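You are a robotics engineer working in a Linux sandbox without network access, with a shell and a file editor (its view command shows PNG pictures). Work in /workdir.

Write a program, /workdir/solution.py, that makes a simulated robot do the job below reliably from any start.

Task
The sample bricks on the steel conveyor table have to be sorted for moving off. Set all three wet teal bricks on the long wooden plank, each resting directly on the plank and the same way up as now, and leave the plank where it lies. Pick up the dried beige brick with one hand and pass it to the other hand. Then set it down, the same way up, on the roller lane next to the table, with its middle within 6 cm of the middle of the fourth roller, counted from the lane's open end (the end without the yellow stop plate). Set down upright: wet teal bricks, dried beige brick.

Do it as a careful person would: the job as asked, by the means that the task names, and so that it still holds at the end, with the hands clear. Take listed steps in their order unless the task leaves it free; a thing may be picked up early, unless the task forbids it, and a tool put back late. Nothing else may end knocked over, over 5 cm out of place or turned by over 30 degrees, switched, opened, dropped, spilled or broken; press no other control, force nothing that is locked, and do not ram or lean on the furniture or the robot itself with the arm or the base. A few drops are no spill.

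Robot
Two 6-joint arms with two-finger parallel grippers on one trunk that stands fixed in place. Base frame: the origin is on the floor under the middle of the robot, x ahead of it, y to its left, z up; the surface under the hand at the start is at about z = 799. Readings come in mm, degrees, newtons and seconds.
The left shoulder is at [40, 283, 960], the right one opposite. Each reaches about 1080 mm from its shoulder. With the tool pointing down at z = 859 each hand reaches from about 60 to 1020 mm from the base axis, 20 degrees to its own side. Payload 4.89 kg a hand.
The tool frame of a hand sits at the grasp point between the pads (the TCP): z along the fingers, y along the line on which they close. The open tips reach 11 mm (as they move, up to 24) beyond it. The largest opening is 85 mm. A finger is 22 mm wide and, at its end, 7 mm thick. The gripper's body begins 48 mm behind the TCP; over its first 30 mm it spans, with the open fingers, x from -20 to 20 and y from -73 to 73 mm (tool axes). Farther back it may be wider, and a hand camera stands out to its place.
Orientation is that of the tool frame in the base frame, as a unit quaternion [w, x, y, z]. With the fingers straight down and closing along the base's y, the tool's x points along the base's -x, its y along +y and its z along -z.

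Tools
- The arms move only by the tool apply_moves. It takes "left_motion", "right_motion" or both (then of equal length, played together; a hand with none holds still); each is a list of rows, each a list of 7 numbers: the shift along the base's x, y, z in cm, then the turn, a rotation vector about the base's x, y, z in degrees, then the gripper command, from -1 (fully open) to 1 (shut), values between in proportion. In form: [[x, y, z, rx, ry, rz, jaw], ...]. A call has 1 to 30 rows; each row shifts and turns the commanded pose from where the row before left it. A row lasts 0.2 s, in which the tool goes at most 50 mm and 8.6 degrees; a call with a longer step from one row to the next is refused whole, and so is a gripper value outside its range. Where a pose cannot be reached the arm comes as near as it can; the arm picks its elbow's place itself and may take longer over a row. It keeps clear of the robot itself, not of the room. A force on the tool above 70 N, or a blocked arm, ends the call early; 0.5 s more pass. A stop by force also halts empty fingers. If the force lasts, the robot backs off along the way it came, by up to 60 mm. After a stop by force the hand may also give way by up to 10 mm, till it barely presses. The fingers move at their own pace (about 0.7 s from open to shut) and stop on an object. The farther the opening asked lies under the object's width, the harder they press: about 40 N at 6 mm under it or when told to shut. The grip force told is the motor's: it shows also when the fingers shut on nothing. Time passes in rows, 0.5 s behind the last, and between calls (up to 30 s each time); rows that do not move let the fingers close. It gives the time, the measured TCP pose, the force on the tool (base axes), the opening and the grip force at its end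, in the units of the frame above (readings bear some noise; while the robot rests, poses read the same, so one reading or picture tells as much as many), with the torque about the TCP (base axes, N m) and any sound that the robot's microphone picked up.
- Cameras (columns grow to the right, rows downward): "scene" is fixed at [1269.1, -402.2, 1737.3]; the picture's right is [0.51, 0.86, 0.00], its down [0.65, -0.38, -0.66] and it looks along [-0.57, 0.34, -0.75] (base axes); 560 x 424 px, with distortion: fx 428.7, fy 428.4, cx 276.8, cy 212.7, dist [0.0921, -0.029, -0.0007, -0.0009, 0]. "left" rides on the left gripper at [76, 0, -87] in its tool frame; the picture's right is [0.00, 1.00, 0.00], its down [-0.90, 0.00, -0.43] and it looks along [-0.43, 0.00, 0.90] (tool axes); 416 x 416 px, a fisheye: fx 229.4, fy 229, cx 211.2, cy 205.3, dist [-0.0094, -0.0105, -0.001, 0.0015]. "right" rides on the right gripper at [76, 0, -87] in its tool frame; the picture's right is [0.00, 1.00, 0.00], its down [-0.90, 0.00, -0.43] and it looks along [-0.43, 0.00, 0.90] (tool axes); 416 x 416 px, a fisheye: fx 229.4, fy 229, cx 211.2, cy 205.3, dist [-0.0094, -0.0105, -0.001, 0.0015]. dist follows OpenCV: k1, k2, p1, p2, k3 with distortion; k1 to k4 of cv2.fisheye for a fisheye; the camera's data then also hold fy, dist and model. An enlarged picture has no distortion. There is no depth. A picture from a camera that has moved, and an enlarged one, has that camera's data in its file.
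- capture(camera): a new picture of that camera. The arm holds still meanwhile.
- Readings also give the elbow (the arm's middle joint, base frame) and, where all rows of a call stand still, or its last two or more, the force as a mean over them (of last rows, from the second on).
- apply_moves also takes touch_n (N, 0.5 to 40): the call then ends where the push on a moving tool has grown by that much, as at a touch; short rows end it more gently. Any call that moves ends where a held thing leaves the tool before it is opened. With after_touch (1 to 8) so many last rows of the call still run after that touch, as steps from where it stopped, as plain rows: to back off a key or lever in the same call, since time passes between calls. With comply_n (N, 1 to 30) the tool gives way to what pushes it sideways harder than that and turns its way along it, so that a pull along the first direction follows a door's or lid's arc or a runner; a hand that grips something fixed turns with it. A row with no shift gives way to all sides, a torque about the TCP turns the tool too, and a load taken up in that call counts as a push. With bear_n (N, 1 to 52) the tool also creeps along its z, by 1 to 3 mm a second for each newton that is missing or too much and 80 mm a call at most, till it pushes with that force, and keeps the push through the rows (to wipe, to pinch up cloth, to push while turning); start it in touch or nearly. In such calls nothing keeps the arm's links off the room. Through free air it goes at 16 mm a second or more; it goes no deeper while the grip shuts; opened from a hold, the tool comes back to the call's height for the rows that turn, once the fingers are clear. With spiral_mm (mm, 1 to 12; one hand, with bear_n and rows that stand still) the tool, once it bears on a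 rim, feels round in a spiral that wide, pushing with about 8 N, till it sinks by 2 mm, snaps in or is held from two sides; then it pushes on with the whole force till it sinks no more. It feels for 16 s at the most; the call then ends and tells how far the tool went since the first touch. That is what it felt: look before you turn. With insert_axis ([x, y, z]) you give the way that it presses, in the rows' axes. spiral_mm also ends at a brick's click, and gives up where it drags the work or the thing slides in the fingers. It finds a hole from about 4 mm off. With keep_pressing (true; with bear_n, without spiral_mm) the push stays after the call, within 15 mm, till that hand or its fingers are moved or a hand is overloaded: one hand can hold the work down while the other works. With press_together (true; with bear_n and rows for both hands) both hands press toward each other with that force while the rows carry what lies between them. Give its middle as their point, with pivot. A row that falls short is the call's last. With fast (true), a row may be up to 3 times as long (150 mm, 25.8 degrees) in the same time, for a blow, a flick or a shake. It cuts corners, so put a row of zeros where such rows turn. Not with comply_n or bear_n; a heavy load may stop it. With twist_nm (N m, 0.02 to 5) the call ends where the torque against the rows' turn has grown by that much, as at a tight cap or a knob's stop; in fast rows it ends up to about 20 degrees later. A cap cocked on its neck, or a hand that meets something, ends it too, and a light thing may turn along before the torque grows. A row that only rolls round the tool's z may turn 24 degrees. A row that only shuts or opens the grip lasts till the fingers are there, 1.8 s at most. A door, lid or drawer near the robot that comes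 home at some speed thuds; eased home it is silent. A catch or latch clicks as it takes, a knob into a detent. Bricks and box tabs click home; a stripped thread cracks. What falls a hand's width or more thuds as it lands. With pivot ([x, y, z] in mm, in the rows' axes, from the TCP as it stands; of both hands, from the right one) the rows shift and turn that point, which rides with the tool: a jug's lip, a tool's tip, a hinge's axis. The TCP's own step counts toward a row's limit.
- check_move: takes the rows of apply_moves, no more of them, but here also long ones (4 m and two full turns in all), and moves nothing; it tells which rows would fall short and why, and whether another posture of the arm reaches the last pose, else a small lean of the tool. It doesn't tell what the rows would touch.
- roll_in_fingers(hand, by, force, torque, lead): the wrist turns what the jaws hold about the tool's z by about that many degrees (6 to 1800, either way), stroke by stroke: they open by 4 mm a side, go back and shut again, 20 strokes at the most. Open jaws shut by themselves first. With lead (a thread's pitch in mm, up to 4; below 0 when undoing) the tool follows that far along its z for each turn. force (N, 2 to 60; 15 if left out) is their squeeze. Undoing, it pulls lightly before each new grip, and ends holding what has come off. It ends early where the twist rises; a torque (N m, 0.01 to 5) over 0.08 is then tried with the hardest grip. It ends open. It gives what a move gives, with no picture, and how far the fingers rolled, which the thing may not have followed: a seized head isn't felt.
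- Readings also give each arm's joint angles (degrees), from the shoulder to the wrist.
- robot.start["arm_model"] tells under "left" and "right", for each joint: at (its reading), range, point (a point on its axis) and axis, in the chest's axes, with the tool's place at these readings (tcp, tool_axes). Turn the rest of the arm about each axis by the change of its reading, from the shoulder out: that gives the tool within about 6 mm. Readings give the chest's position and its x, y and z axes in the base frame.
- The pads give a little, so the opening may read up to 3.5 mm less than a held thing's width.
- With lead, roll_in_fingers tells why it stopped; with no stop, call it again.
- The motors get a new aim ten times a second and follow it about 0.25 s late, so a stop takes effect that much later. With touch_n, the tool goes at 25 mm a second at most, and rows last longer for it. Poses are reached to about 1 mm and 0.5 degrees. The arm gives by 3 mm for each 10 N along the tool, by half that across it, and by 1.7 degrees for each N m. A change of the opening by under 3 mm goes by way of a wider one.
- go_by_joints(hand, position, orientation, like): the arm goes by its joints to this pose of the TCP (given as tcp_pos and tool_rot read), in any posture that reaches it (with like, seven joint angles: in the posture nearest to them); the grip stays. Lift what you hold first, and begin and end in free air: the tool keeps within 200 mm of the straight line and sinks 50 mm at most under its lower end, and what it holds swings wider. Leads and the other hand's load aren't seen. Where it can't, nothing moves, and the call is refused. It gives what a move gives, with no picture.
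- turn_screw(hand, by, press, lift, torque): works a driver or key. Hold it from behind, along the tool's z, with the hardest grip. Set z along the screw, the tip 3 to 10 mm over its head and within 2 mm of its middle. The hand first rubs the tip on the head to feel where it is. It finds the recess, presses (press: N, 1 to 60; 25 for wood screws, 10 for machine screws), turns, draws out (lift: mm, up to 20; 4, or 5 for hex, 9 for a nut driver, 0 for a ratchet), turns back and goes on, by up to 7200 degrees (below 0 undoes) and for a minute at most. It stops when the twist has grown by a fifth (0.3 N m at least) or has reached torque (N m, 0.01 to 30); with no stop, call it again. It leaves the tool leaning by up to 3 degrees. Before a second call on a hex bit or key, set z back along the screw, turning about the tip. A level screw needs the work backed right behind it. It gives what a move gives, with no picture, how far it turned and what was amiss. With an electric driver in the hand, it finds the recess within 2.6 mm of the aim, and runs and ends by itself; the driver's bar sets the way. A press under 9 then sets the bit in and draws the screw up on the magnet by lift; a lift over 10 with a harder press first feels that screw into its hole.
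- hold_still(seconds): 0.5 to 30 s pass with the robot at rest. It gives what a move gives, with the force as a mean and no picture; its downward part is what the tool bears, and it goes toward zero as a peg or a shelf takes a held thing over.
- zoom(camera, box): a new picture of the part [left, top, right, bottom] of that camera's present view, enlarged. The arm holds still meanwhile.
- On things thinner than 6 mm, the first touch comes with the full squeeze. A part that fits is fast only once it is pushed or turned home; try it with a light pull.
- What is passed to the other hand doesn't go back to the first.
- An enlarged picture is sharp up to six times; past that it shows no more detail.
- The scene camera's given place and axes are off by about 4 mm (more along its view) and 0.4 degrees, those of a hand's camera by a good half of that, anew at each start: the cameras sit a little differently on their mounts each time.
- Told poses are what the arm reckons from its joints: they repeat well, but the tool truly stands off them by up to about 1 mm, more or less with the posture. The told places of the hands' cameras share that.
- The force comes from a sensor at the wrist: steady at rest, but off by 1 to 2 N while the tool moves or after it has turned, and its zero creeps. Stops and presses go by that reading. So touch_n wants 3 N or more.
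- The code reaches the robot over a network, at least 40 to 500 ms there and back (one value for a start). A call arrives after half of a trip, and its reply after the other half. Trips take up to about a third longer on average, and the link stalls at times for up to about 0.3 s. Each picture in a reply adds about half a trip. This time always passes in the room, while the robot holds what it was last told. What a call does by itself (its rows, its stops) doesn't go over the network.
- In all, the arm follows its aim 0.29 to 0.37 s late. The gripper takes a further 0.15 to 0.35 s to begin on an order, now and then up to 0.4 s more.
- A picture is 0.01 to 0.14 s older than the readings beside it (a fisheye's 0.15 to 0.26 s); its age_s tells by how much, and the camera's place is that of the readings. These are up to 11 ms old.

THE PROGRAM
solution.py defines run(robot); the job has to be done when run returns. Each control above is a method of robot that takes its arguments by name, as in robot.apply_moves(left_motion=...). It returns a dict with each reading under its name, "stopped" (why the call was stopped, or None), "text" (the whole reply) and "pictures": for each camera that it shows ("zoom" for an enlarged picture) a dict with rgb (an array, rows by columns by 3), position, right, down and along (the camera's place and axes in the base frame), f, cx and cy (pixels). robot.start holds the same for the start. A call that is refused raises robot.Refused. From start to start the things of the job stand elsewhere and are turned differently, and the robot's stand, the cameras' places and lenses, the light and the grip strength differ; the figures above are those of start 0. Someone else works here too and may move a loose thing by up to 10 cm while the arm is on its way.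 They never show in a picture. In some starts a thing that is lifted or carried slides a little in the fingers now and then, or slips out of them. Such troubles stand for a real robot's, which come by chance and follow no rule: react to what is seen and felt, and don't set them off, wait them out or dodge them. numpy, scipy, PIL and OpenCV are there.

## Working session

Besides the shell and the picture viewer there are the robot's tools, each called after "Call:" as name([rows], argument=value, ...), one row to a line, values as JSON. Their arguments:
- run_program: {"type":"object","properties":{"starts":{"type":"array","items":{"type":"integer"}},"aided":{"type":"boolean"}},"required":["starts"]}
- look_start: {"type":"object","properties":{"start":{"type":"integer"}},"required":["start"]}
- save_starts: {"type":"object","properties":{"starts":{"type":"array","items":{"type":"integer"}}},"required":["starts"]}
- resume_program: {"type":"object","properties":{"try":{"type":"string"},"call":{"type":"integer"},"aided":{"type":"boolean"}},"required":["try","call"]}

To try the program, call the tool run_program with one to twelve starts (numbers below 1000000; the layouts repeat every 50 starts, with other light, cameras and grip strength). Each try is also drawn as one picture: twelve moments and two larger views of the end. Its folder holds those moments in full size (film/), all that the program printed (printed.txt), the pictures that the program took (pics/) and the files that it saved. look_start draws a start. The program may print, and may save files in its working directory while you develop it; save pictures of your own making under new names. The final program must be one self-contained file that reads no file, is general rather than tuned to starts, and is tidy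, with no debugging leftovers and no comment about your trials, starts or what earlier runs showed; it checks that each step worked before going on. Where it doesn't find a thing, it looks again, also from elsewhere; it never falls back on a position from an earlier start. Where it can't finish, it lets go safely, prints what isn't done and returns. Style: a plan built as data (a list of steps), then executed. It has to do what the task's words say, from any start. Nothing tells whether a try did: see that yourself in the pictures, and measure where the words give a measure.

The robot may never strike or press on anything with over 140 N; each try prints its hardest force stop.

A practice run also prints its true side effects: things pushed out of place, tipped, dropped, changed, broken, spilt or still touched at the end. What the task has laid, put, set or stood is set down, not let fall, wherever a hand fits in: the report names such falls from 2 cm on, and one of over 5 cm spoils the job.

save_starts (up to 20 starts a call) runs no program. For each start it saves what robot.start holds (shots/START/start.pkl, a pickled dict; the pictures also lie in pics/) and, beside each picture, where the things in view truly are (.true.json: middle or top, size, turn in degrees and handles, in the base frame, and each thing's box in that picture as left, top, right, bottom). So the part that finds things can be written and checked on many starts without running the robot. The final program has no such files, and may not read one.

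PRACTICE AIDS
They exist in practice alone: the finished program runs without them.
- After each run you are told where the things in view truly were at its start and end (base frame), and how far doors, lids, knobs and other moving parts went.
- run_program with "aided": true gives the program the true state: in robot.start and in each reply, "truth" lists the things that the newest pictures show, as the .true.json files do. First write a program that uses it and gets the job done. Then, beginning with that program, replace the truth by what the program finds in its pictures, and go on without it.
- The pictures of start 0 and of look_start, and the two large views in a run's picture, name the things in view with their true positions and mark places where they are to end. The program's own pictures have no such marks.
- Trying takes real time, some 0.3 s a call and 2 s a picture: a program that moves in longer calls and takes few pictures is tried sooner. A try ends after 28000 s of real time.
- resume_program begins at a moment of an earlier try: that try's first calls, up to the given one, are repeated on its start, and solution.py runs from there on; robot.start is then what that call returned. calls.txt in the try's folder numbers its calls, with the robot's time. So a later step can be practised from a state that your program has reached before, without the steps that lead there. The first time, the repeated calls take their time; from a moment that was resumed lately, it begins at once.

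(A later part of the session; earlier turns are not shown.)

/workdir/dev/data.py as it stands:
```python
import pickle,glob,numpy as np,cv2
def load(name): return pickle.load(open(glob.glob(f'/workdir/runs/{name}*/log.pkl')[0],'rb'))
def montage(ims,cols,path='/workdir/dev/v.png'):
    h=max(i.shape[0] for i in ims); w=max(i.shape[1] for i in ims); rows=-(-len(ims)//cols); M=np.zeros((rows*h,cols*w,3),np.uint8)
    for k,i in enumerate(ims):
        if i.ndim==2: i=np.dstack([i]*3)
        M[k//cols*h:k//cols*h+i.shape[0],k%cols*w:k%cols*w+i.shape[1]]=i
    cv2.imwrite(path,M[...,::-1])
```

Call:
run_program(starts=[50,51,54,57,58,59,60,61,63,65,66,67], aided=true)

```text
start 50: the program ran to its end; ended at 24 s after 17 calls; force stops 0; side effects: none; picture: runs/012_start50/film.png
truly, at the start (base frame, mm): wet brick middle [581.0, 338.0, 860.0], turned -167.0 degrees; wooden plank middle [889.0, 250.0, 811.0], turned 0.0 degrees; wet brick middle [630.0, -90.0, 860.0], turned -177.0 degrees; wet brick middle [537.0, 87.0, 860.0], turned -27.0 degrees; dried brick middle [528.0, 605.0, 856.0], turned 77.0 degrees; roller lane top [520.0, -380.0, 800.0], turned -90.0 degrees; third lane roller middle [513.0, -380.0, 780.0], turned to 0.0 degrees (shut 0.0, open 360.0); second lane roller middle [469.0, -380.0, 780.0], turned to 0.0 degrees (shut 0.0, open 360.0); fourth lane roller middle [557.0, -380.0, 780.0], turned to 0.0 degrees (shut 0.0, open 360.0); first lane roller middle [425.0, -380.0, 780.0], turned to 0.0 degrees (shut 0.0, open 360.0); fifth lane roller middle [601.0, -380.0, 780.0], turned to 0.0 degrees (shut 0.0, open 360.0); sixth lane roller middle [645.0, -380.0, 780.0], turned to 0.0 degrees (shut 0.0, open 360.0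); seventh lane roller middle [689.0, -380.0, 780.0], turned to 0.0 degrees (shut 0.0, open 360.0)
truly, at the end (base frame, mm): wet brick middle [581.0, 338.0, 860.0], turned -167.0 degrees; wooden plank middle [889.0, 250.0, 811.0], turned 0.0 degrees; wet brick middle [630.0, -90.0, 860.0], turned -177.0 degrees; wet brick middle [537.0, 87.0, 860.0], turned -27.0 degrees; dried brick middle [528.0, 605.0, 856.0], turned 77.0 degrees; roller lane top [520.0, -380.0, 800.0], turned -90.0 degrees; first lane roller middle [425.0, -380.0, 780.0], turned to 0.0 degrees (shut 0.0, open 360.0); second lane roller middle [469.0, -380.0, 780.0], turned to 0.0 degrees (shut 0.0, open 360.0); rubber mallet middle [1079.0, 370.0, 829.0], turned -86.0 degrees; third lane roller middle [513.0, -380.0, 780.0], turned to 0.0 degrees (shut 0.0, open 360.0)
truly, parts that move: third lane roller turns from 0 (shut) to 360 (open) degrees: 0 at the start, 0 to 0 on the way, 0 at the end; second lane roller turns from 0 (shut) to 360 (open) degrees: 0 at the start, 0 to 0 on the way, 0 at the end; fourth lane roller turns from 0 (shut) to 360 (open) degrees: 0 at the start, 0 to 0 on the way, 0 at the end; first lane roller turns from 0 (shut) to 360 (open) degrees: 0 at the start, 0 to 0 on the way, 0 at the end; fifth lane roller turns from 0 (shut) to 360 (open) degrees: 0 at the start, 0 to 0 on the way, 0 at the end; sixth lane roller turns from 0 (shut) to 360 (open) degrees: 0 at the start, 0 to 0 on the way, 0 at the end; seventh lane roller turns from 0 (shut) to 360 (open) degrees: 0 at the start, 0 to 0 on the way, 0 at the end

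start 51: the program ran to its end; ended at 32 s after 17 calls; force stops 0; side effects: none; picture: runs/012_start51/film.png
truly, at the start (base frame, mm): wet brick middle [535.0, 350.0, 860.0], turned 0.0 degrees; wooden plank middle [795.0, 300.0, 811.0], turned 0.0 degrees; wet brick middle [535.0, -10.0, 860.0], turned 0.0 degrees; wet brick middle [549.0, 188.0, 860.0], turned -20.0 degrees; dried brick middle [598.0, 611.0, 856.0], turned 117.0 degrees; roller lane top [570.0, -330.0, 800.0], turned -90.0 degrees; second lane roller middle [519.0, -330.0, 780.0], turned to 0.0 degrees (shut 0.0, open 360.0); first lane roller middle [475.0, -330.0, 780.0], turned to 0.0 degrees (shut 0.0, open 360.0); third lane roller middle [563.0, -330.0, 780.0], turned to 0.0 degrees (shut 0.0, open 360.0); fourth lane roller middle [607.0, -330.0, 780.0], turned to 0.0 degrees (shut 0.0, open 360.0); fifth lane roller middle [651.0, -330.0, 780.0], turned to 0.0 degrees (shut 0.0, open 360.0); sixth lane roller middle [695.0, -330.0, 780.0], turned to 0.0 degrees (shut 0.0, open 360.0); seventh lane roller middle [739.0, -330.0, 780.0], turned to 0.0 degrees (shut 0.0, open 360.0); eighth lane roller middle [783.0, -330.0, 780.0], turned to 0.0 degrees (shut 0.0, open 360.0)
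truly, at the end (base frame, mm): wet brick middle [535.0, 350.0, 860.0], turned 0.0 degrees; wooden plank middle [795.0, 300.0, 811.0], turned 0.0 degrees; wet brick middle [535.0, -10.0, 860.0], turned 0.0 degrees; wet brick middle [549.0, 188.0, 860.0], turned -20.0 degrees; dried brick middle [598.0, 611.0, 856.0], turned 117.0 degrees; roller lane top [570.0, -330.0, 800.0], turned -90.0 degrees; spanner middle [965.0, 90.0, 804.0], turned -98.0 degrees; rubber mallet middle [985.0, 420.0, 829.0], turned -86.0 degrees; first lane roller middle [475.0, -330.0, 780.0], turned to 0.0 degrees (shut 0.0, open 360.0)
truly, parts that move: second lane roller turns from 0 (shut) to 360 (open) degrees: 0 at the start, 0 to 0 on the way, 0 at the end; first lane roller turns from 0 (shut) to 360 (open) degrees: 0 at the start, 0 to 0 on the way, 0 at the end; third lane roller turns from 0 (shut) to 360 (open) degrees: 0 at the start, 0 to 0 on the way, 0 at the end; fourth lane roller turns from 0 (shut) to 360 (open) degrees: 0 at the start, 0 to 0 on the way, 0 at the end; fifth lane roller turns from 0 (shut) to 360 (open) degrees: 0 at the start, 0 to 0 on the way, 0 at the end; sixth lane roller turns from 0 (shut) to 360 (open) degrees: 0 at the start, 0 to 0 on the way, 0 at the end; seventh lane roller turns from 0 (shut) to 360 (open) degrees: 0 at the start, 0 to 0 on the way, 0 at the end; eighth lane roller turns from 0 (shut) to 360 (open) degrees: 0 at the start, 0 to 0 on the way, 0 at the end

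start 54: the program ran to its end; ended at 24 s after 17 calls; force stops 0; side effects: none; picture: runs/012_start54/film.png
truly, at the start (base frame, mm): wet brick middle [574.0, 579.0, 860.0], turned -180.0 degrees; wooden plank middle [830.0, 438.0, 811.0], turned 0.0 degrees; wet brick middle [553.0, -41.0, 860.0], turned 109.0 degrees; wet brick middle [570.0, 308.0, 860.0], turned 0.0 degrees; dried brick middle [550.0, 763.0, 856.0], turned 161.0 degrees; roller lane top [570.0, -380.0, 800.0], turned -90.0 degrees; second lane roller middle [519.0, -380.0, 780.0], turned to 0.0 degrees (shut 0.0, open 360.0); first lane roller middle [475.0, -380.0, 780.0], turned to 0.0 degrees (shut 0.0, open 360.0); third lane roller middle [563.0, -380.0, 780.0], turned to 0.0 degrees (shut 0.0, open 360.0); fourth lane roller middle [607.0, -380.0, 780.0], turned to 0.0 degrees (shut 0.0, open 360.0); fifth lane roller middle [651.0, -380.0, 780.0], turned to 0.0 degrees (shut 0.0, open 360.0); sixth lane roller middle [695.0, -380.0, 780.0], turned to 0.0 degrees (shut 0.0, open 360.0); seventh lane roller middle [739.0, -380.0, 780.0], turned to 0.0 degrees (shut 0.0, open 360.0); eighth lane roller middle [783.0, -380.0, 780.0], turned to 0.0 degrees (shut 0.0, open 360.0)
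truly, at the end (base frame, mm): wet brick middle [574.0, 579.0, 860.0], turned -180.0 degrees; wooden plank middle [830.0, 438.0, 811.0], turned 0.0 degrees; wet brick middle [553.0, -41.0, 860.0], turned 109.0 degrees; wet brick middle [570.0, 308.0, 860.0], turned 0.0 degrees; dried brick middle [550.0, 763.0, 856.0], turned 161.0 degrees; roller lane top [570.0, -380.0, 800.0], turned -90.0 degrees; spanner middle [1000.0, 228.0, 804.0], turned -98.0 degrees; rubber mallet middle [1020.0, 558.0, 829.0], turned -86.0 degrees; first lane roller middle [475.0, -380.0, 780.0], turned to 0.0 degrees (shut 0.0, open 360.0); second lane roller middle [519.0, -380.0, 780.0], turned to 0.0 degrees (shut 0.0, open 360.0)
truly, parts that move: second lane roller turns from 0 (shut) to 360 (open) degrees: 0 at the start, 0 to 0 on the way, 0 at the end; first lane roller turns from 0 (shut) to 360 (open) degrees: 0 at the start, 0 to 0 on the way, 0 at the end; third lane roller turns from 0 (shut) to 360 (open) degrees: 0 at the start, 0 to 0 on the way, 0 at the end; fourth lane roller turns from 0 (shut) to 360 (open) degrees: 0 at the start, 0 to 0 on the way, 0 at the end; fifth lane roller turns from 0 (shut) to 360 (open) degrees: 0 at the start, 0 to 0 on the way, 0 at the end; sixth lane roller turns from 0 (shut) to 360 (open) degrees: 0 at the start, 0 to 0 on the way, 0 at the end; seventh lane roller turns from 0 (shut) to 360 (open) degrees: 0 at the start, 0 to 0 on the way, 0 at the end; eighth lane roller turns from 0 (shut) to 360 (open) degrees: 0 at the start, 0 to 0 on the way, 0 at the end

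start 57: the program ran to its end; ended at 29 s after 17 calls; force stops 0; side effects: none; picture: runs/012_start57/film.png
truly, at the start (base frame, mm): wet brick middle [614.0, 381.0, 860.0], turned -146.0 degrees; wooden plank middle [880.0, 353.0, 811.0], turned 0.0 degrees; wet brick middle [621.0, -67.0, 860.0], turned 14.0 degrees; wet brick middle [655.0, 131.0, 860.0], turned 160.0 degrees; dried brick middle [658.0, 643.0, 856.0], turned 155.0 degrees; roller lane top [620.0, -380.0, 800.0], turned -90.0 degrees; fourth lane roller middle [657.0, -380.0, 780.0], turned to 0.0 degrees (shut 0.0, open 360.0); third lane roller middle [613.0, -380.0, 780.0], turned to 0.0 degrees (shut 0.0, open 360.0); fifth lane roller middle [701.0, -380.0, 780.0], turned to 0.0 degrees (shut 0.0, open 360.0); second lane roller middle [569.0, -380.0, 780.0], turned to 0.0 degrees (shut 0.0, open 360.0); sixth lane roller middle [745.0, -380.0, 780.0], turned to 0.0 degrees (shut 0.0, open 360.0); first lane roller middle [525.0, -380.0, 780.0], turned to 0.0 degrees (shut 0.0, open 360.0); seventh lane roller middle [789.0, -380.0, 780.0], turned to 0.0 degrees (shut 0.0, open 360.0); eighth lane roller middle [833.0, -380.0, 780.0], turned to 0.0 degrees (shut 0.0, open 360.0); ninth lane roller middle [877.0, -380.0, 780.0], turned to 0.0 degrees (shut 0.0, open 360.0); tenth lane roller middle [921.0, -380.0, 780.0], turned to 0.0 degrees (shut 0.0, open 360.0)
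truly, at the end (base frame, mm): wet brick middle [614.0, 381.0, 860.0], turned -146.0 degrees; wooden plank middle [880.0, 353.0, 811.0], turned 0.0 degrees; wet brick middle [621.0, -67.0, 860.0], turned 14.0 degrees; wet brick middle [655.0, 131.0, 860.0], turned 160.0 degrees; dried brick middle [658.0, 643.0, 856.0], turned 155.0 degrees; roller lane top [620.0, -380.0, 800.0], turned -90.0 degrees; spanner middle [1050.0, 143.0, 804.0], turned -98.0 degrees
truly, parts that move: fourth lane roller turns from 0 (shut) to 360 (open) degrees: 0 at the start, 0 to 0 on the way, 0 at the end; third lane roller turns from 0 (shut) to 360 (open) degrees: 0 at the start, 0 to 0 on the way, 0 at the end; fifth lane roller turns from 0 (shut) to 360 (open) degrees: 0 at the start, 0 to 0 on the way, 0 at the end; second lane roller turns from 0 (shut) to 360 (open) degrees: 0 at the start, 0 to 0 on the way, 0 at the end; sixth lane roller turns from 0 (shut) to 360 (open) degrees: 0 at the start, 0 to 0 on the way, 0 at the end; first lane roller turns from 0 (shut) to 360 (open) degrees: 0 at the start, 0 to 0 on the way, 0 at the end; seventh lane roller turns from 0 (shut) to 360 (open) degrees: 0 at the start, 0 to 0 on the way, 0 at the end; eighth lane roller turns from 0 (shut) to 360 (open) degrees: 0 at the start, 0 to 0 on the way, 0 at the end

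start 58: the program ran to its end; ended at 35 s after 17 calls; force stops 0; side effects: none; picture: runs/012_start58/film.png
truly, at the start (base frame, mm): wet brick middle [547.0, 475.0, 860.0], turned 132.0 degrees; wooden plank middle [817.0, 242.0, 811.0], turned 1.0 degrees; wet brick middle [576.0, 74.0, 860.0], turned 55.0 degrees; wet brick middle [570.0, 287.0, 860.0], turned 0.0 degrees; dried brick middle [691.0, 755.0, 856.0], turned 90.0 degrees; roller lane top [570.0, -380.0, 800.0], turned -90.0 degrees; second lane roller middle [519.0, -380.0, 780.0], turned to 0.0 degrees (shut 0.0, open 360.0); first lane roller middle [475.0, -380.0, 780.0], turned to 0.0 degrees (shut 0.0, open 360.0); third lane roller middle [563.0, -380.0, 780.0], turned to 0.0 degrees (shut 0.0, open 360.0); fourth lane roller middle [607.0, -380.0, 780.0], turned to 0.0 degrees (shut 0.0, open 360.0); fifth lane roller middle [651.0, -380.0, 780.0], turned to 0.0 degrees (shut 0.0, open 360.0); sixth lane roller middle [695.0, -380.0, 780.0], turned to 0.0 degrees (shut 0.0, open 360.0)
truly, at the end (base frame, mm): wet brick middle [547.0, 475.0, 860.0], turned 132.0 degrees; wooden plank middle [817.0, 242.0, 811.0], turned 1.0 degrees; wet brick middle [576.0, 74.0, 860.0], turned 55.0 degrees; wet brick middle [570.0, 287.0, 860.0], turned 0.0 degrees; dried brick middle [691.0, 755.0, 856.0], turned 90.0 degrees; roller lane top [570.0, -380.0, 800.0], turned -90.0 degrees; spanner middle [1000.0, 207.0, 804.0], turned -98.0 degrees; rubber mallet middle [1020.0, 537.0, 829.0], turned -86.0 degrees; first lane roller middle [475.0, -380.0, 780.0], turned to 0.0 degrees (shut 0.0, open 360.0); second lane roller middle [519.0, -380.0, 780.0], turned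 to 0.0 degrees (shut 0.0, open 360.0)
truly, parts that move: second lane roller turns from 0 (shut) to 360 (open) degrees: 0 at the start, 0 to 0 on the way, 0 at the end; first lane roller turns from 0 (shut) to 360 (open) degrees: 0 at the start, 0 to 0 on the way, 0 at the end; third lane roller turns from 0 (shut) to 360 (open) degrees: 0 at the start, 0 to 0 on the way, 0 at the end; fourth lane roller turns from 0 (shut) to 360 (open) degrees: 0 at the start, 0 to 0 on the way, 0 at the end; fifth lane roller turns from 0 (shut) to 360 (open) degrees: 0 at the start, 0 to 0 on the way, 0 at the end; sixth lane roller turns from 0 (shut) to 360 (open) degrees: 0 at the start, 0 to 0 on the way, 0 at the end

start 59: the program ran to its end; ended at 26 s after 17 calls; force stops 0; side effects: none; picture: runs/012_start59/film.png
truly, at the start (base frame, mm): wet brick middle [721.0, 218.0, 860.0], turned -178.0 degrees; wooden plank middle [988.0, 300.0, 811.0], turned 0.0 degrees; wet brick middle [728.0, -10.0, 860.0], turned 0.0 degrees; wet brick middle [693.0, 92.0, 860.0], turned 177.0 degrees; dried brick middle [763.0, 596.0, 856.0], turned 159.0 degrees; roller lane top [620.0, -330.0, 800.0], turned -90.0 degrees; second lane roller middle [569.0, -330.0, 780.0], turned to 0.0 degrees (shut 0.0, open 360.0); first lane roller middle [525.0, -330.0, 780.0], turned to 0.0 degrees (shut 0.0, open 360.0); third lane roller middle [613.0, -330.0, 780.0], turned to 0.0 degrees (shut 0.0, open 360.0); fourth lane roller middle [657.0, -330.0, 780.0], turned to 0.0 degrees (shut 0.0, open 360.0); fifth lane roller middle [701.0, -330.0, 780.0], turned to 0.0 degrees (shut 0.0, open 360.0); sixth lane roller middle [745.0, -330.0, 780.0], turned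 to 0.0 degrees (shut 0.0, open 360.0); seventh lane roller middle [789.0, -330.0, 780.0], turned to 0.0 degrees (shut 0.0, open 360.0)
truly, at the end (base frame, mm): wet brick middle [721.0, 218.0, 860.0], turned -178.0 degrees; wooden plank middle [988.0, 300.0, 811.0], turned 0.0 degrees; wet brick middle [728.0, -10.0, 860.0], turned 0.0 degrees; wet brick middle [693.0, 92.0, 860.0], turned 177.0 degrees; dried brick middle [763.0, 596.0, 856.0], turned 159.0 degrees; roller lane top [620.0, -330.0, 800.0], turned -90.0 degrees; spanner middle [1158.0, 90.0, 804.0], turned -98.0 degrees; seventh lane roller middle [789.0, -330.0, 780.0], turned to 0.0 degrees (shut 0.0, open 360.0); sixth lane roller middle [745.0, -330.0, 780.0], turned to 0.0 degrees (shut 0.0, open 360.0)
truly, parts that move: second lane roller turns from 0 (shut) to 360 (open) degrees: 0 at the start, 0 to 0 on the way, 0 at the end; first lane roller turns from 0 (shut) to 360 (open) degrees: 0 at the start, 0 to 0 on the way, 0 at the end; third lane roller turns from 0 (shut) to 360 (open) degrees: 0 at the start, 0 to 0 on the way, 0 at the end; fourth lane roller turns from 0 (shut) to 360 (open) degrees: 0 at the start, 0 to 0 on the way, 0 at the end; fifth lane roller turns from 0 (shut) to 360 (open) degrees: 0 at the start, 0 to 0 on the way, 0 at the end; sixth lane roller turns from 0 (shut) to 360 (open) degrees: 0 at the start, 0 to 0 on the way, 0 at the end; seventh lane roller turns from 0 (shut) to 360 (open) degrees: 0 at the start, 0 to 0 on the way, 0 at the end

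start 60: the program ran to its end; ended at 24 s after 17 calls; force stops 0; side effects: none; picture: runs/012_start60/film.png
truly, at the start (base frame, mm): wet brick middle [535.0, 445.0, 860.0], turned 142.0 degrees; wooden plank middle [785.0, 314.0, 811.0], turned -179.0 degrees; wet brick middle [523.0, 5.0, 860.0], turned -175.0 degrees; wet brick middle [539.0, 183.0, 860.0], turned -14.0 degrees; dried brick middle [545.0, 727.0, 856.0], turned -168.0 degrees; roller lane top [520.0, -330.0, 800.0], turned -90.0 degrees; fourth lane roller middle [557.0, -330.0, 780.0], turned to 0.0 degrees (shut 0.0, open 360.0); fifth lane roller middle [601.0, -330.0, 780.0], turned to 0.0 degrees (shut 0.0, open 360.0); third lane roller middle [513.0, -330.0, 780.0], turned to 0.0 degrees (shut 0.0, open 360.0); sixth lane roller middle [645.0, -330.0, 780.0], turned to 0.0 degrees (shut 0.0, open 360.0); second lane roller middle [469.0, -330.0, 780.0], turned to 0.0 degrees (shut 0.0, open 360.0); seventh lane roller middle [689.0, -330.0, 780.0], turned to 0.0 degrees (shut 0.0, open 360.0); first lane roller middle [425.0, -330.0, 780.0], turned to 0.0 degrees (shut 0.0, open 360.0); eighth lane roller middle [733.0, -330.0, 780.0], turned to 0.0 degrees (shut 0.0, open 360.0); ninth lane roller middle [777.0, -330.0, 780.0], turned to 0.0 degrees (shut 0.0, open 360.0); tenth lane roller middle [821.0, -330.0, 780.0], turned to 0.0 degrees (shut 0.0, open 360.0)
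truly, at the end (base frame, mm): wet brick middle [535.0, 445.0, 860.0], turned 142.0 degrees; wooden plank middle [785.0, 314.0, 811.0], turned -179.0 degrees; wet brick middle [523.0, 5.0, 860.0], turned -175.0 degrees; wet brick middle [539.0, 183.0, 860.0], turned -14.0 degrees; dried brick middle [545.0, 727.0, 856.0], turned -168.0 degrees; roller lane top [520.0, -330.0, 800.0], turned -90.0 degrees; fifth lane roller middle [601.0, -330.0, 780.0], turned to 0.0 degrees (shut 0.0, open 360.0); sixth lane roller middle [645.0, -330.0, 780.0], turned to 0.0 degrees (shut 0.0, open 360.0); fourth lane roller middle [557.0, -330.0, 780.0], turned to 0.0 degrees (shut 0.0, open 360.0); seventh lane roller middle [689.0, -330.0, 780.0], turned to 0.0 degrees (shut 0.0, open 360.0); third lane roller middle [513.0, -330.0, 780.0], turned to 0.0 degrees (shut 0.0, open 360.0); eighth lane roller middle [733.0, -330.0, 780.0], turned to 0.0 degrees (shut 0.0, open 360.0); spanner middle [950.0, 186.0, 804.0], turned -98.0 degrees; second lane roller middle [469.0, -330.0, 780.0], turned to 0.0 degrees (shut 0.0, open 360.0); ninth lane roller middle [777.0, -330.0, 780.0], turned to 0.0 degrees (shut 0.0, open 360.0); first lane roller middle [425.0, -330.0, 780.0], turned to 0.0 degrees (shut 0.0, open 360.0)
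truly, parts that move: fourth lane roller turns from 0 (shut) to 360 (open) degrees: 0 at the start, 0 to 0 on the way, 0 at the end; fifth lane roller turns from 0 (shut) to 360 (open) degrees: 0 at the start, 0 to 0 on the way, 0 at the end; third lane roller turns from 0 (shut) to 360 (open) degrees: 0 at the start, 0 to 0 on the way, 0 at the end; sixth lane roller turns from 0 (shut) to 360 (open) degrees: 0 at the start, 0 to 0 on the way, 0 at the end; second lane roller turns from 0 (shut) to 360 (open) degrees: 0 at the start, 0 to 0 on the way, 0 at the end; seventh lane roller turns from 0 (shut) to 360 (open) degrees: 0 at the start, 0 to 0 on the way, 0 at the end; first lane roller turns from 0 (shut) to 360 (open) degrees: 0 at the start, 0 to 0 on the way, 0 at the end; eighth lane roller turns from 0 (shut) to 360 (open) degrees: 0 at the start, 0 to 0 on the way, 0 at the end

start 61: the program ran to its end; ended at 24 s after 17 calls; force stops 0; side effects: none; picture: runs/012_start61/film.png
truly, at the start (base frame, mm): wet brick middle [641.0, 384.0, 860.0], turned 165.0 degrees; wooden plank middle [937.0, 374.0, 811.0], turned 1.0 degrees; wet brick middle [615.0, -1.0, 860.0], turned 134.0 degrees; wet brick middle [663.0, 170.0, 860.0], turned 0.0 degrees; dried brick middle [580.0, 721.0, 856.0], turned -5.0 degrees; roller lane top [570.0, -330.0, 800.0], turned -90.0 degrees; fifth lane roller middle [651.0, -330.0, 780.0], turned to 0.0 degrees (shut 0.0, open 360.0); fourth lane roller middle [607.0, -330.0, 780.0], turned to 0.0 degrees (shut 0.0, open 360.0); sixth lane roller middle [695.0, -330.0, 780.0], turned to 0.0 degrees (shut 0.0, open 360.0); third lane roller middle [563.0, -330.0, 780.0], turned to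 0.0 degrees (shut 0.0, open 360.0); seventh lane roller middle [739.0, -330.0, 780.0], turned to 0.0 degrees (shut 0.0, open 360.0); second lane roller middle [519.0, -330.0, 780.0], turned to 0.0 degrees (shut 0.0, open 360.0); eighth lane roller middle [783.0, -330.0, 780.0], turned to 0.0 degrees (shut 0.0, open 360.0); first lane roller middle [475.0, -330.0, 780.0], turned to 0.0 degrees (shut 0.0, open 360.0); ninth lane roller middle [827.0, -330.0, 780.0], turned to 0.0 degrees (shut 0.0, open 360.0); tenth lane roller middle [871.0, -330.0, 780.0], turned to 0.0 degrees (shut 0.0, open 360.0)
truly, at the end (base frame, mm): wet brick middle [641.0, 384.0, 860.0], turned 165.0 degrees; wooden plank middle [937.0, 374.0, 811.0], turned 1.0 degrees; wet brick middle [615.0, -1.0, 860.0], turned 134.0 degrees; wet brick middle [663.0, 170.0, 860.0], turned 0.0 degrees; dried brick middle [580.0, 721.0, 856.0], turned -5.0 degrees; roller lane top [570.0, -330.0, 800.0], turned -90.0 degrees; spanner middle [1093.0, 90.0, 804.0], turned -98.0 degrees; rubber mallet middle [1113.0, 420.0, 829.0], turned -86.0 degrees; first lane roller middle [475.0, -330.0, 780.0], turned to 0.0 degrees (shut 0.0, open 360.0)
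truly, parts that move: fifth lane roller turns from 0 (shut) to 360 (open) degrees: 0 at the start, 0 to 0 on the way, 0 at the end; fourth lane roller turns from 0 (shut) to 360 (open) degrees: 0 at the start, 0 to 0 on the way, 0 at the end; sixth lane roller turns from 0 (shut) to 360 (open) degrees: 0 at the start, 0 to 0 on the way, 0 at the end; third lane roller turns from 0 (shut) to 360 (open) degrees: 0 at the start, 0 to 0 on the way, 0 at the end; seventh lane roller turns from 0 (shut) to 360 (open) degrees: 0 at the start, 0 to 0 on the way, 0 at the end; second lane roller turns from 0 (shut) to 360 (open) degrees: 0 at the start, 0 to 0 on the way, 0 at the end; eighth lane roller turns from 0 (shut) to 360 (open) degrees: 0 at the start, 0 to 0 on the way, 0 at the end; first lane roller turns from 0 (shut) to 360 (open) degrees: 0 at the start, 0 to 0 on the way, 0 at the end

start 63: the program ran to its end; ended at 25 s after 17 calls; force stops 0; side effects: none; picture: runs/012_start63/film.png
truly, at the start (base frame, mm): wet brick middle [641.0, 312.0, 860.0], turned 31.0 degrees; wooden plank middle [880.0, 261.0, 811.0], turned 0.0 degrees; wet brick middle [604.0, 24.0, 860.0], turned -5.0 degrees; wet brick middle [620.0, 131.0, 860.0], turned 0.0 degrees; dried brick middle [596.0, 528.0, 856.0], turned -33.0 degrees; roller lane top [620.0, -330.0, 800.0], turned -90.0 degrees; fourth lane roller middle [657.0, -330.0, 780.0], turned to 0.0 degrees (shut 0.0, open 360.0); third lane roller middle [613.0, -330.0, 780.0], turned to 0.0 degrees (shut 0.0, open 360.0); fifth lane roller middle [701.0, -330.0, 780.0], turned to 0.0 degrees (shut 0.0, open 360.0); second lane roller middle [569.0, -330.0, 780.0], turned to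 0.0 degrees (shut 0.0, open 360.0); sixth lane roller middle [745.0, -330.0, 780.0], turned to 0.0 degrees (shut 0.0, open 360.0); first lane roller middle [525.0, -330.0, 780.0], turned to 0.0 degrees (shut 0.0, open 360.0); seventh lane roller middle [789.0, -330.0, 780.0], turned to 0.0 degrees (shut 0.0, open 360.0); eighth lane roller middle [833.0, -330.0, 780.0], turned to 0.0 degrees (shut 0.0, open 360.0); ninth lane roller middle [877.0, -330.0, 780.0], turned to 0.0 degrees (shut 0.0, open 360.0); tenth lane roller middle [921.0, -330.0, 780.0], turned to 0.0 degrees (shut 0.0, open 360.0)
truly, at the end (base frame, mm): wet brick middle [641.0, 312.0, 860.0], turned 31.0 degrees; wooden plank middle [880.0, 261.0, 811.0], turned 0.0 degrees; wet brick middle [604.0, 24.0, 860.0], turned -5.0 degrees; wet brick middle [620.0, 131.0, 860.0], turned 0.0 degrees; dried brick middle [596.0, 528.0, 856.0], turned -33.0 degrees; roller lane top [620.0, -330.0, 800.0], turned -90.0 degrees; fifth lane roller middle [701.0, -330.0, 780.0], turned to 0.0 degrees (shut 0.0, open 360.0); fourth lane roller middle [657.0, -330.0, 780.0], turned to 0.0 degrees (shut 0.0, open 360.0); spanner middle [1050.0, 51.0, 804.0], turned -98.0 degrees; sixth lane roller middle [745.0, -330.0, 780.0], turned to 0.0 degrees (shut 0.0, open 360.0); third lane roller middle [613.0, -330.0, 780.0], turned to 0.0 degrees (shut 0.0, open 360.0); seventh lane roller middle [789.0, -330.0, 780.0], turned to 0.0 degrees (shut 0.0, open 360.0); second lane roller middle [569.0, -330.0, 780.0], turned to 0.0 degrees (shut 0.0, open 360.0); eighth lane roller middle [833.0, -330.0, 780.0], turned to 0.0 degrees (shut 0.0, open 360.0); first lane roller middle [525.0, -330.0, 780.0], turned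 to 0.0 degrees (shut 0.0, open 360.0); ninth lane roller middle [877.0, -330.0, 780.0], turned to 0.0 degrees (shut 0.0, open 360.0)
truly, parts that move: fourth lane roller turns from 0 (shut) to 360 (open) degrees: 0 at the start, 0 to 0 on the way, 0 at the end; third lane roller turns from 0 (shut) to 360 (open) degrees: 0 at the start, 0 to 0 on the way, 0 at the end; fifth lane roller turns from 0 (shut) to 360 (open) degrees: 0 at the start, 0 to 0 on the way, 0 at the end; second lane roller turns from 0 (shut) to 360 (open) degrees: 0 at the start, 0 to 0 on the way, 0 at the end; sixth lane roller turns from 0 (shut) to 360 (open) degrees: 0 at the start, 0 to 0 on the way, 0 at the end; first lane roller turns from 0 (shut) to 360 (open) degrees: 0 at the start, 0 to 0 on the way, 0 at the end; seventh lane roller turns from 0 (shut) to 360 (open) degrees: 0 at the start, 0 to 0 on the way, 0 at the end; eighth lane roller turns from 0 (shut) to 360 (open) degrees: 0 at the start, 0 to 0 on the way, 0 at the end

start 65: the program ran to its end; ended at 25 s after 17 calls; force stops 0; side effects: none; picture: runs/012_start65/film.png
truly, at the start (base frame, mm): wet brick middle [593.0, 281.0, 860.0], turned 5.0 degrees; wooden plank middle [880.0, 268.0, 811.0], turned 0.0 degrees; wet brick middle [642.0, -59.0, 860.0], turned -174.0 degrees; wet brick middle [621.0, 109.0, 860.0], turned 158.0 degrees; dried brick middle [715.0, 561.0, 856.0], turned 95.0 degrees; roller lane top [620.0, -330.0, 800.0], turned -90.0 degrees; second lane roller middle [569.0, -330.0, 780.0], turned to 0.0 degrees (shut 0.0, open 360.0); third lane roller middle [613.0, -330.0, 780.0], turned to 0.0 degrees (shut 0.0, open 360.0); first lane roller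 middle [525.0, -330.0, 780.0], turned to 0.0 degrees (shut 0.0, open 360.0); fourth lane roller middle [657.0, -330.0, 780.0], turned to 0.0 degrees (shut 0.0, open 360.0); fifth lane roller middle [701.0, -330.0, 780.0], turned to 0.0 degrees (shut 0.0, open 360.0); sixth lane roller middle [745.0, -330.0, 780.0], turned to 0.0 degrees (shut 0.0, open 360.0); seventh lane roller middle [789.0, -330.0, 780.0], turned to 0.0 degrees (shut 0.0, open 360.0); eighth lane roller middle [833.0, -330.0, 780.0], turned to 0.0 degrees (shut 0.0, open 360.0)
truly, at the end (base frame, mm): wet brick middle [593.0, 281.0, 860.0], turned 5.0 degrees; wooden plank middle [880.0, 268.0, 811.0], turned 0.0 degrees; wet brick middle [642.0, -59.0, 860.0], turned -174.0 degrees; wet brick middle [621.0, 109.0, 860.0], turned 158.0 degrees; dried brick middle [715.0, 561.0, 856.0], turned 95.0 degrees; roller lane top [620.0, -330.0, 800.0], turned -90.0 degrees; spanner middle [1050.0, 58.0, 804.0], turned -98.0 degrees; fifth lane roller middle [701.0, -330.0, 780.0], turned to 0.0 degrees (shut 0.0, open 360.0); fourth lane roller middle [657.0, -330.0, 780.0], turned to 0.0 degrees (shut 0.0, open 360.0); sixth lane roller middle [745.0, -330.0, 780.0], turned to 0.0 degrees (shut 0.0, open 360.0); third lane roller middle [613.0, -330.0, 780.0], turned to 0.0 degrees (shut 0.0, open 360.0); seventh lane roller middle [789.0, -330.0, 780.0], turned to 0.0 degrees (shut 0.0, open 360.0)
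truly, parts that move: second lane roller turns from 0 (shut) to 360 (open) degrees: 0 at the start, 0 to 0 on the way, 0 at the end; third lane roller turns from 0 (shut) to 360 (open) degrees: 0 at the start, 0 to 0 on the way, 0 at the end; first lane roller turns from 0 (shut) to 360 (open) degrees: 0 at the start, 0 to 0 on the way, 0 at the end; fourth lane roller turns from 0 (shut) to 360 (open) degrees: 0 at the start, 0 to 0 on the way, 0 at the end; fifth lane roller turns from 0 (shut) to 360 (open) degrees: 0 at the start, 0 to 0 on the way, 0 at the end; sixth lane roller turns from 0 (shut) to 360 (open) degrees: 0 at the start, 0 to 0 on the way, 0 at the end; seventh lane roller turns from 0 (shut) to 360 (open) degrees: 0 at the start, 0 to 0 on the way, 0 at the end; eighth lane roller turns from 0 (shut) to 360 (open) degrees: 0 at the start, 0 to 0 on the way, 0 at the end

start 66: the program ran to its end; ended at 25 s after 17 calls; force stops 0; side effects: none; picture: runs/012_start66/film.png
truly, at the start (base frame, mm): wet brick middle [570.0, 359.0, 860.0], turned 0.0 degrees; wooden plank middle [836.0, 336.0, 811.0], turned 3.0 degrees; wet brick middle [553.0, -98.0, 860.0], turned 12.0 degrees; wet brick middle [502.0, 78.0, 860.0], turned -26.0 degrees; dried brick middle [533.0, 560.0, 856.0], turned 13.0 degrees; roller lane top [520.0, -380.0, 800.0], turned -90.0 degrees; fifth lane roller middle [601.0, -380.0, 780.0], turned to 0.0 degrees (shut 0.0, open 360.0); fourth lane roller middle [557.0, -380.0, 780.0], turned to 0.0 degrees (shut 0.0, open 360.0); sixth lane roller middle [645.0, -380.0, 780.0], turned to 0.0 degrees (shut 0.0, open 360.0); third lane roller middle [513.0, -380.0, 780.0], turned to 0.0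 degrees (shut 0.0, open 360.0); seventh lane roller middle [689.0, -380.0, 780.0], turned to 0.0 degrees (shut 0.0, open 360.0); second lane roller middle [469.0, -380.0, 780.0], turned to 0.0 degrees (shut 0.0, open 360.0); eighth lane roller middle [733.0, -380.0, 780.0], turned to 0.0 degrees (shut 0.0, open 360.0); first lane roller middle [425.0, -380.0, 780.0], turned to 0.0 degrees (shut 0.0, open 360.0); ninth lane roller middle [777.0, -380.0, 780.0], turned to 0.0 degrees (shut 0.0, open 360.0); tenth lane roller middle [821.0, -380.0, 780.0], turned to 0.0 degrees (shut 0.0, open 360.0)
truly, at the end (base frame, mm): wet brick middle [570.0, 359.0, 860.0], turned 0.0 degrees; wooden plank middle [836.0, 336.0, 811.0], turned 3.0 degrees; wet brick middle [553.0, -98.0, 860.0], turned 12.0 degrees; wet brick middle [502.0, 78.0, 860.0], turned -26.0 degrees; dried brick middle [533.0, 560.0, 856.0], turned 13.0 degrees; roller lane top [520.0, -380.0, 800.0], turned -90.0 degrees; sixth lane roller middle [645.0, -380.0, 780.0], turned to 0.0 degrees (shut 0.0, open 360.0); fifth lane roller middle [601.0, -380.0, 780.0], turned to 0.0 degrees (shut 0.0, open 360.0); seventh lane roller middle [689.0, -380.0, 780.0], turned to 0.0 degrees (shut 0.0, open 360.0); fourth lane roller middle [557.0, -380.0, 780.0], turned to 0.0 degrees (shut 0.0, open 360.0); eighth lane roller middle [733.0, -380.0, 780.0], turned to 0.0 degrees (shut 0.0, open 360.0); third lane roller middle [513.0, -380.0, 780.0], turned to 0.0 degrees (shut 0.0, open 360.0); ninth lane roller middle [777.0, -380.0, 780.0], turned to 0.0 degrees (shut 0.0, open 360.0); second lane roller middle [469.0, -380.0, 780.0], turned to 0.0 degrees (shut 0.0, open 360.0); tenth lane roller middle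 [821.0, -380.0, 780.0], turned to 0.0 degrees (shut 0.0, open 360.0); first lane roller middle [425.0, -380.0, 780.0], turned to 0.0 degrees (shut 0.0, open 360.0)
truly, parts that move: fifth lane roller turns from 0 (shut) to 360 (open) degrees: 0 at the start, 0 to 0 on the way, 0 at the end; fourth lane roller turns from 0 (shut) to 360 (open) degrees: 0 at the start, 0 to 0 on the way, 0 at the end; sixth lane roller turns from 0 (shut) to 360 (open) degrees: 0 at the start, 0 to 0 on the way, 0 at the end; third lane roller turns from 0 (shut) to 360 (open) degrees: 0 at the start, 0 to 0 on the way, 0 at the end; seventh lane roller turns from 0 (shut) to 360 (open) degrees: 0 at the start, 0 to 0 on the way, 0 at the end; second lane roller turns from 0 (shut) to 360 (open) degrees: 0 at the start, 0 to 0 on the way, 0 at the end; eighth lane roller turns from 0 (shut) to 360 (open) degrees: 0 at the start, 0 to 0 on the way, 0 at the end; first lane roller turns from 0 (shut) to 360 (open) degrees: 0 at the start, 0 to 0 on the way, 0 at the end

start 67: the program ran to its end; ended at 34 s after 17 calls; force stops 0; side effects: none; picture: runs/012_start67/film.png
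truly, at the start (base frame, mm): wet brick middle [515.0, 287.0, 860.0], turned 167.0 degrees; wooden plank middle [780.0, 217.0, 811.0], turned 0.0 degrees; wet brick middle [520.0, -93.0, 860.0], turned 0.0 degrees; wet brick middle [508.0, 33.0, 860.0], turned -5.0 degrees; dried brick middle [566.0, 599.0, 856.0], turned -76.0 degrees; roller lane top [520.0, -330.0, 800.0], turned -90.0 degrees; third lane roller middle [513.0, -330.0, 780.0], turned to 0.0 degrees (shut 0.0, open 360.0); second lane roller middle [469.0, -330.0, 780.0], turned to 0.0 degrees (shut 0.0, open 360.0); fourth lane roller middle [557.0, -330.0, 780.0], turned to 0.0 degrees (shut 0.0, open 360.0); first lane roller middle [425.0, -330.0, 780.0], turned to 0.0 degrees (shut 0.0, open 360.0); fifth lane roller middle [601.0, -330.0, 780.0], turned to 0.0 degrees (shut 0.0, open 360.0); sixth lane roller middle [645.0, -330.0, 780.0], turned to 0.0 degrees (shut 0.0, open 360.0); seventh lane roller middle [689.0, -330.0, 780.0], turned to 0.0 degrees (shut 0.0, open 360.0); eighth lane roller middle [733.0, -330.0, 780.0], turned to 0.0 degrees (shut 0.0, open 360.0); ninth lane roller middle [777.0, -330.0, 780.0], turned to 0.0 degrees (shut 0.0, open 360.0)
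truly, at the end (base frame, mm): wet brick middle [515.0, 287.0, 860.0], turned 167.0 degrees; wooden plank middle [780.0, 217.0, 811.0], turned 0.0 degrees; wet brick middle [520.0, -93.0, 860.0], turned 0.0 degrees; wet brick middle [508.0, 33.0, 860.0], turned -5.0 degrees; dried brick middle [566.0, 599.0, 856.0], turned -76.0 degrees; roller lane top [520.0, -330.0, 800.0], turned -90.0 degrees; fifth lane roller middle [601.0, -330.0, 780.0], turned to 0.0 degrees (shut 0.0, open 360.0); sixth lane roller middle [645.0, -330.0, 780.0], turned to 0.0 degrees (shut 0.0, open 360.0); fourth lane roller middle [557.0, -330.0, 780.0], turned to 0.0 degrees (shut 0.0, open 360.0); seventh lane roller middle [689.0, -330.0, 780.0], turned to 0.0 degrees (shut 0.0, open 360.0); third lane roller middle [513.0, -330.0, 780.0], turned to 0.0 degrees (shut 0.0, open 360.0); eighth lane roller middle [733.0, -330.0, 780.0], turned to 0.0 degrees (shut 0.0, open 360.0); second lane roller middle [469.0, -330.0, 780.0], turned to 0.0 degrees (shut 0.0, open 360.0); ninth lane roller middle [777.0, -330.0, 780.0], turned to 0.0 degrees (shut 0.0, open 360.0); first lane roller middle [425.0, -330.0, 780.0], turned to 0.0 degrees (shut 0.0, open 360.0); tenth lane roller middle [821.0, -330.0, 780.0], turned to 0.0 degrees (shut 0.0, open 360.0)
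truly, parts that move: third lane roller turns from 0 (shut) to 360 (open) degrees: 0 at the start, 0 to 0 on the way, 0 at the end; second lane roller turns from 0 (shut) to 360 (open) degrees: 0 at the start, 0 to 0 on the way, 0 at the end; fourth lane roller turns from 0 (shut) to 360 (open) degrees: 0 at the start, 0 to 0 on the way, 0 at the end; first lane roller turns from 0 (shut) to 360 (open) degrees: 0 at the start, 0 to 0 on the way, 0 at the end; fifth lane roller turns from 0 (shut) to 360 (open) degrees: 0 at the start, 0 to 0 on the way, 0 at the end; sixth lane roller turns from 0 (shut) to 360 (open) degrees: 0 at the start, 0 to 0 on the way, 0 at the end; seventh lane roller turns from 0 (shut) to 360 (open) degrees: 0 at the start, 0 to 0 on the way, 0 at the end; eighth lane roller turns from 0 (shut) to 360 (open) degrees: 0 at the start, 0 to 0 on the way, 0 at the end
```

```bash
cd /workdir/dev; ls -d ../runs/012*; cat > t.py <<'E'
from data import *
ims=[]
for n in('012_start59','012_start67'):
    L=load(n)['log']; ims+=[e['pic']['rgb'] for e in L if e['tag'] in('A','C','B','R1')]
montage(ims,4)
E
python3 t.py
```

```text
../runs/012_start50
../runs/012_start51
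../runs/012_start54
../runs/012_start57
../runs/012_start58
../runs/012_start59
../runs/012_start60
../runs/012_start61
../runs/012_start63
../runs/012_start65
../runs/012_start66
../runs/012_start67
```

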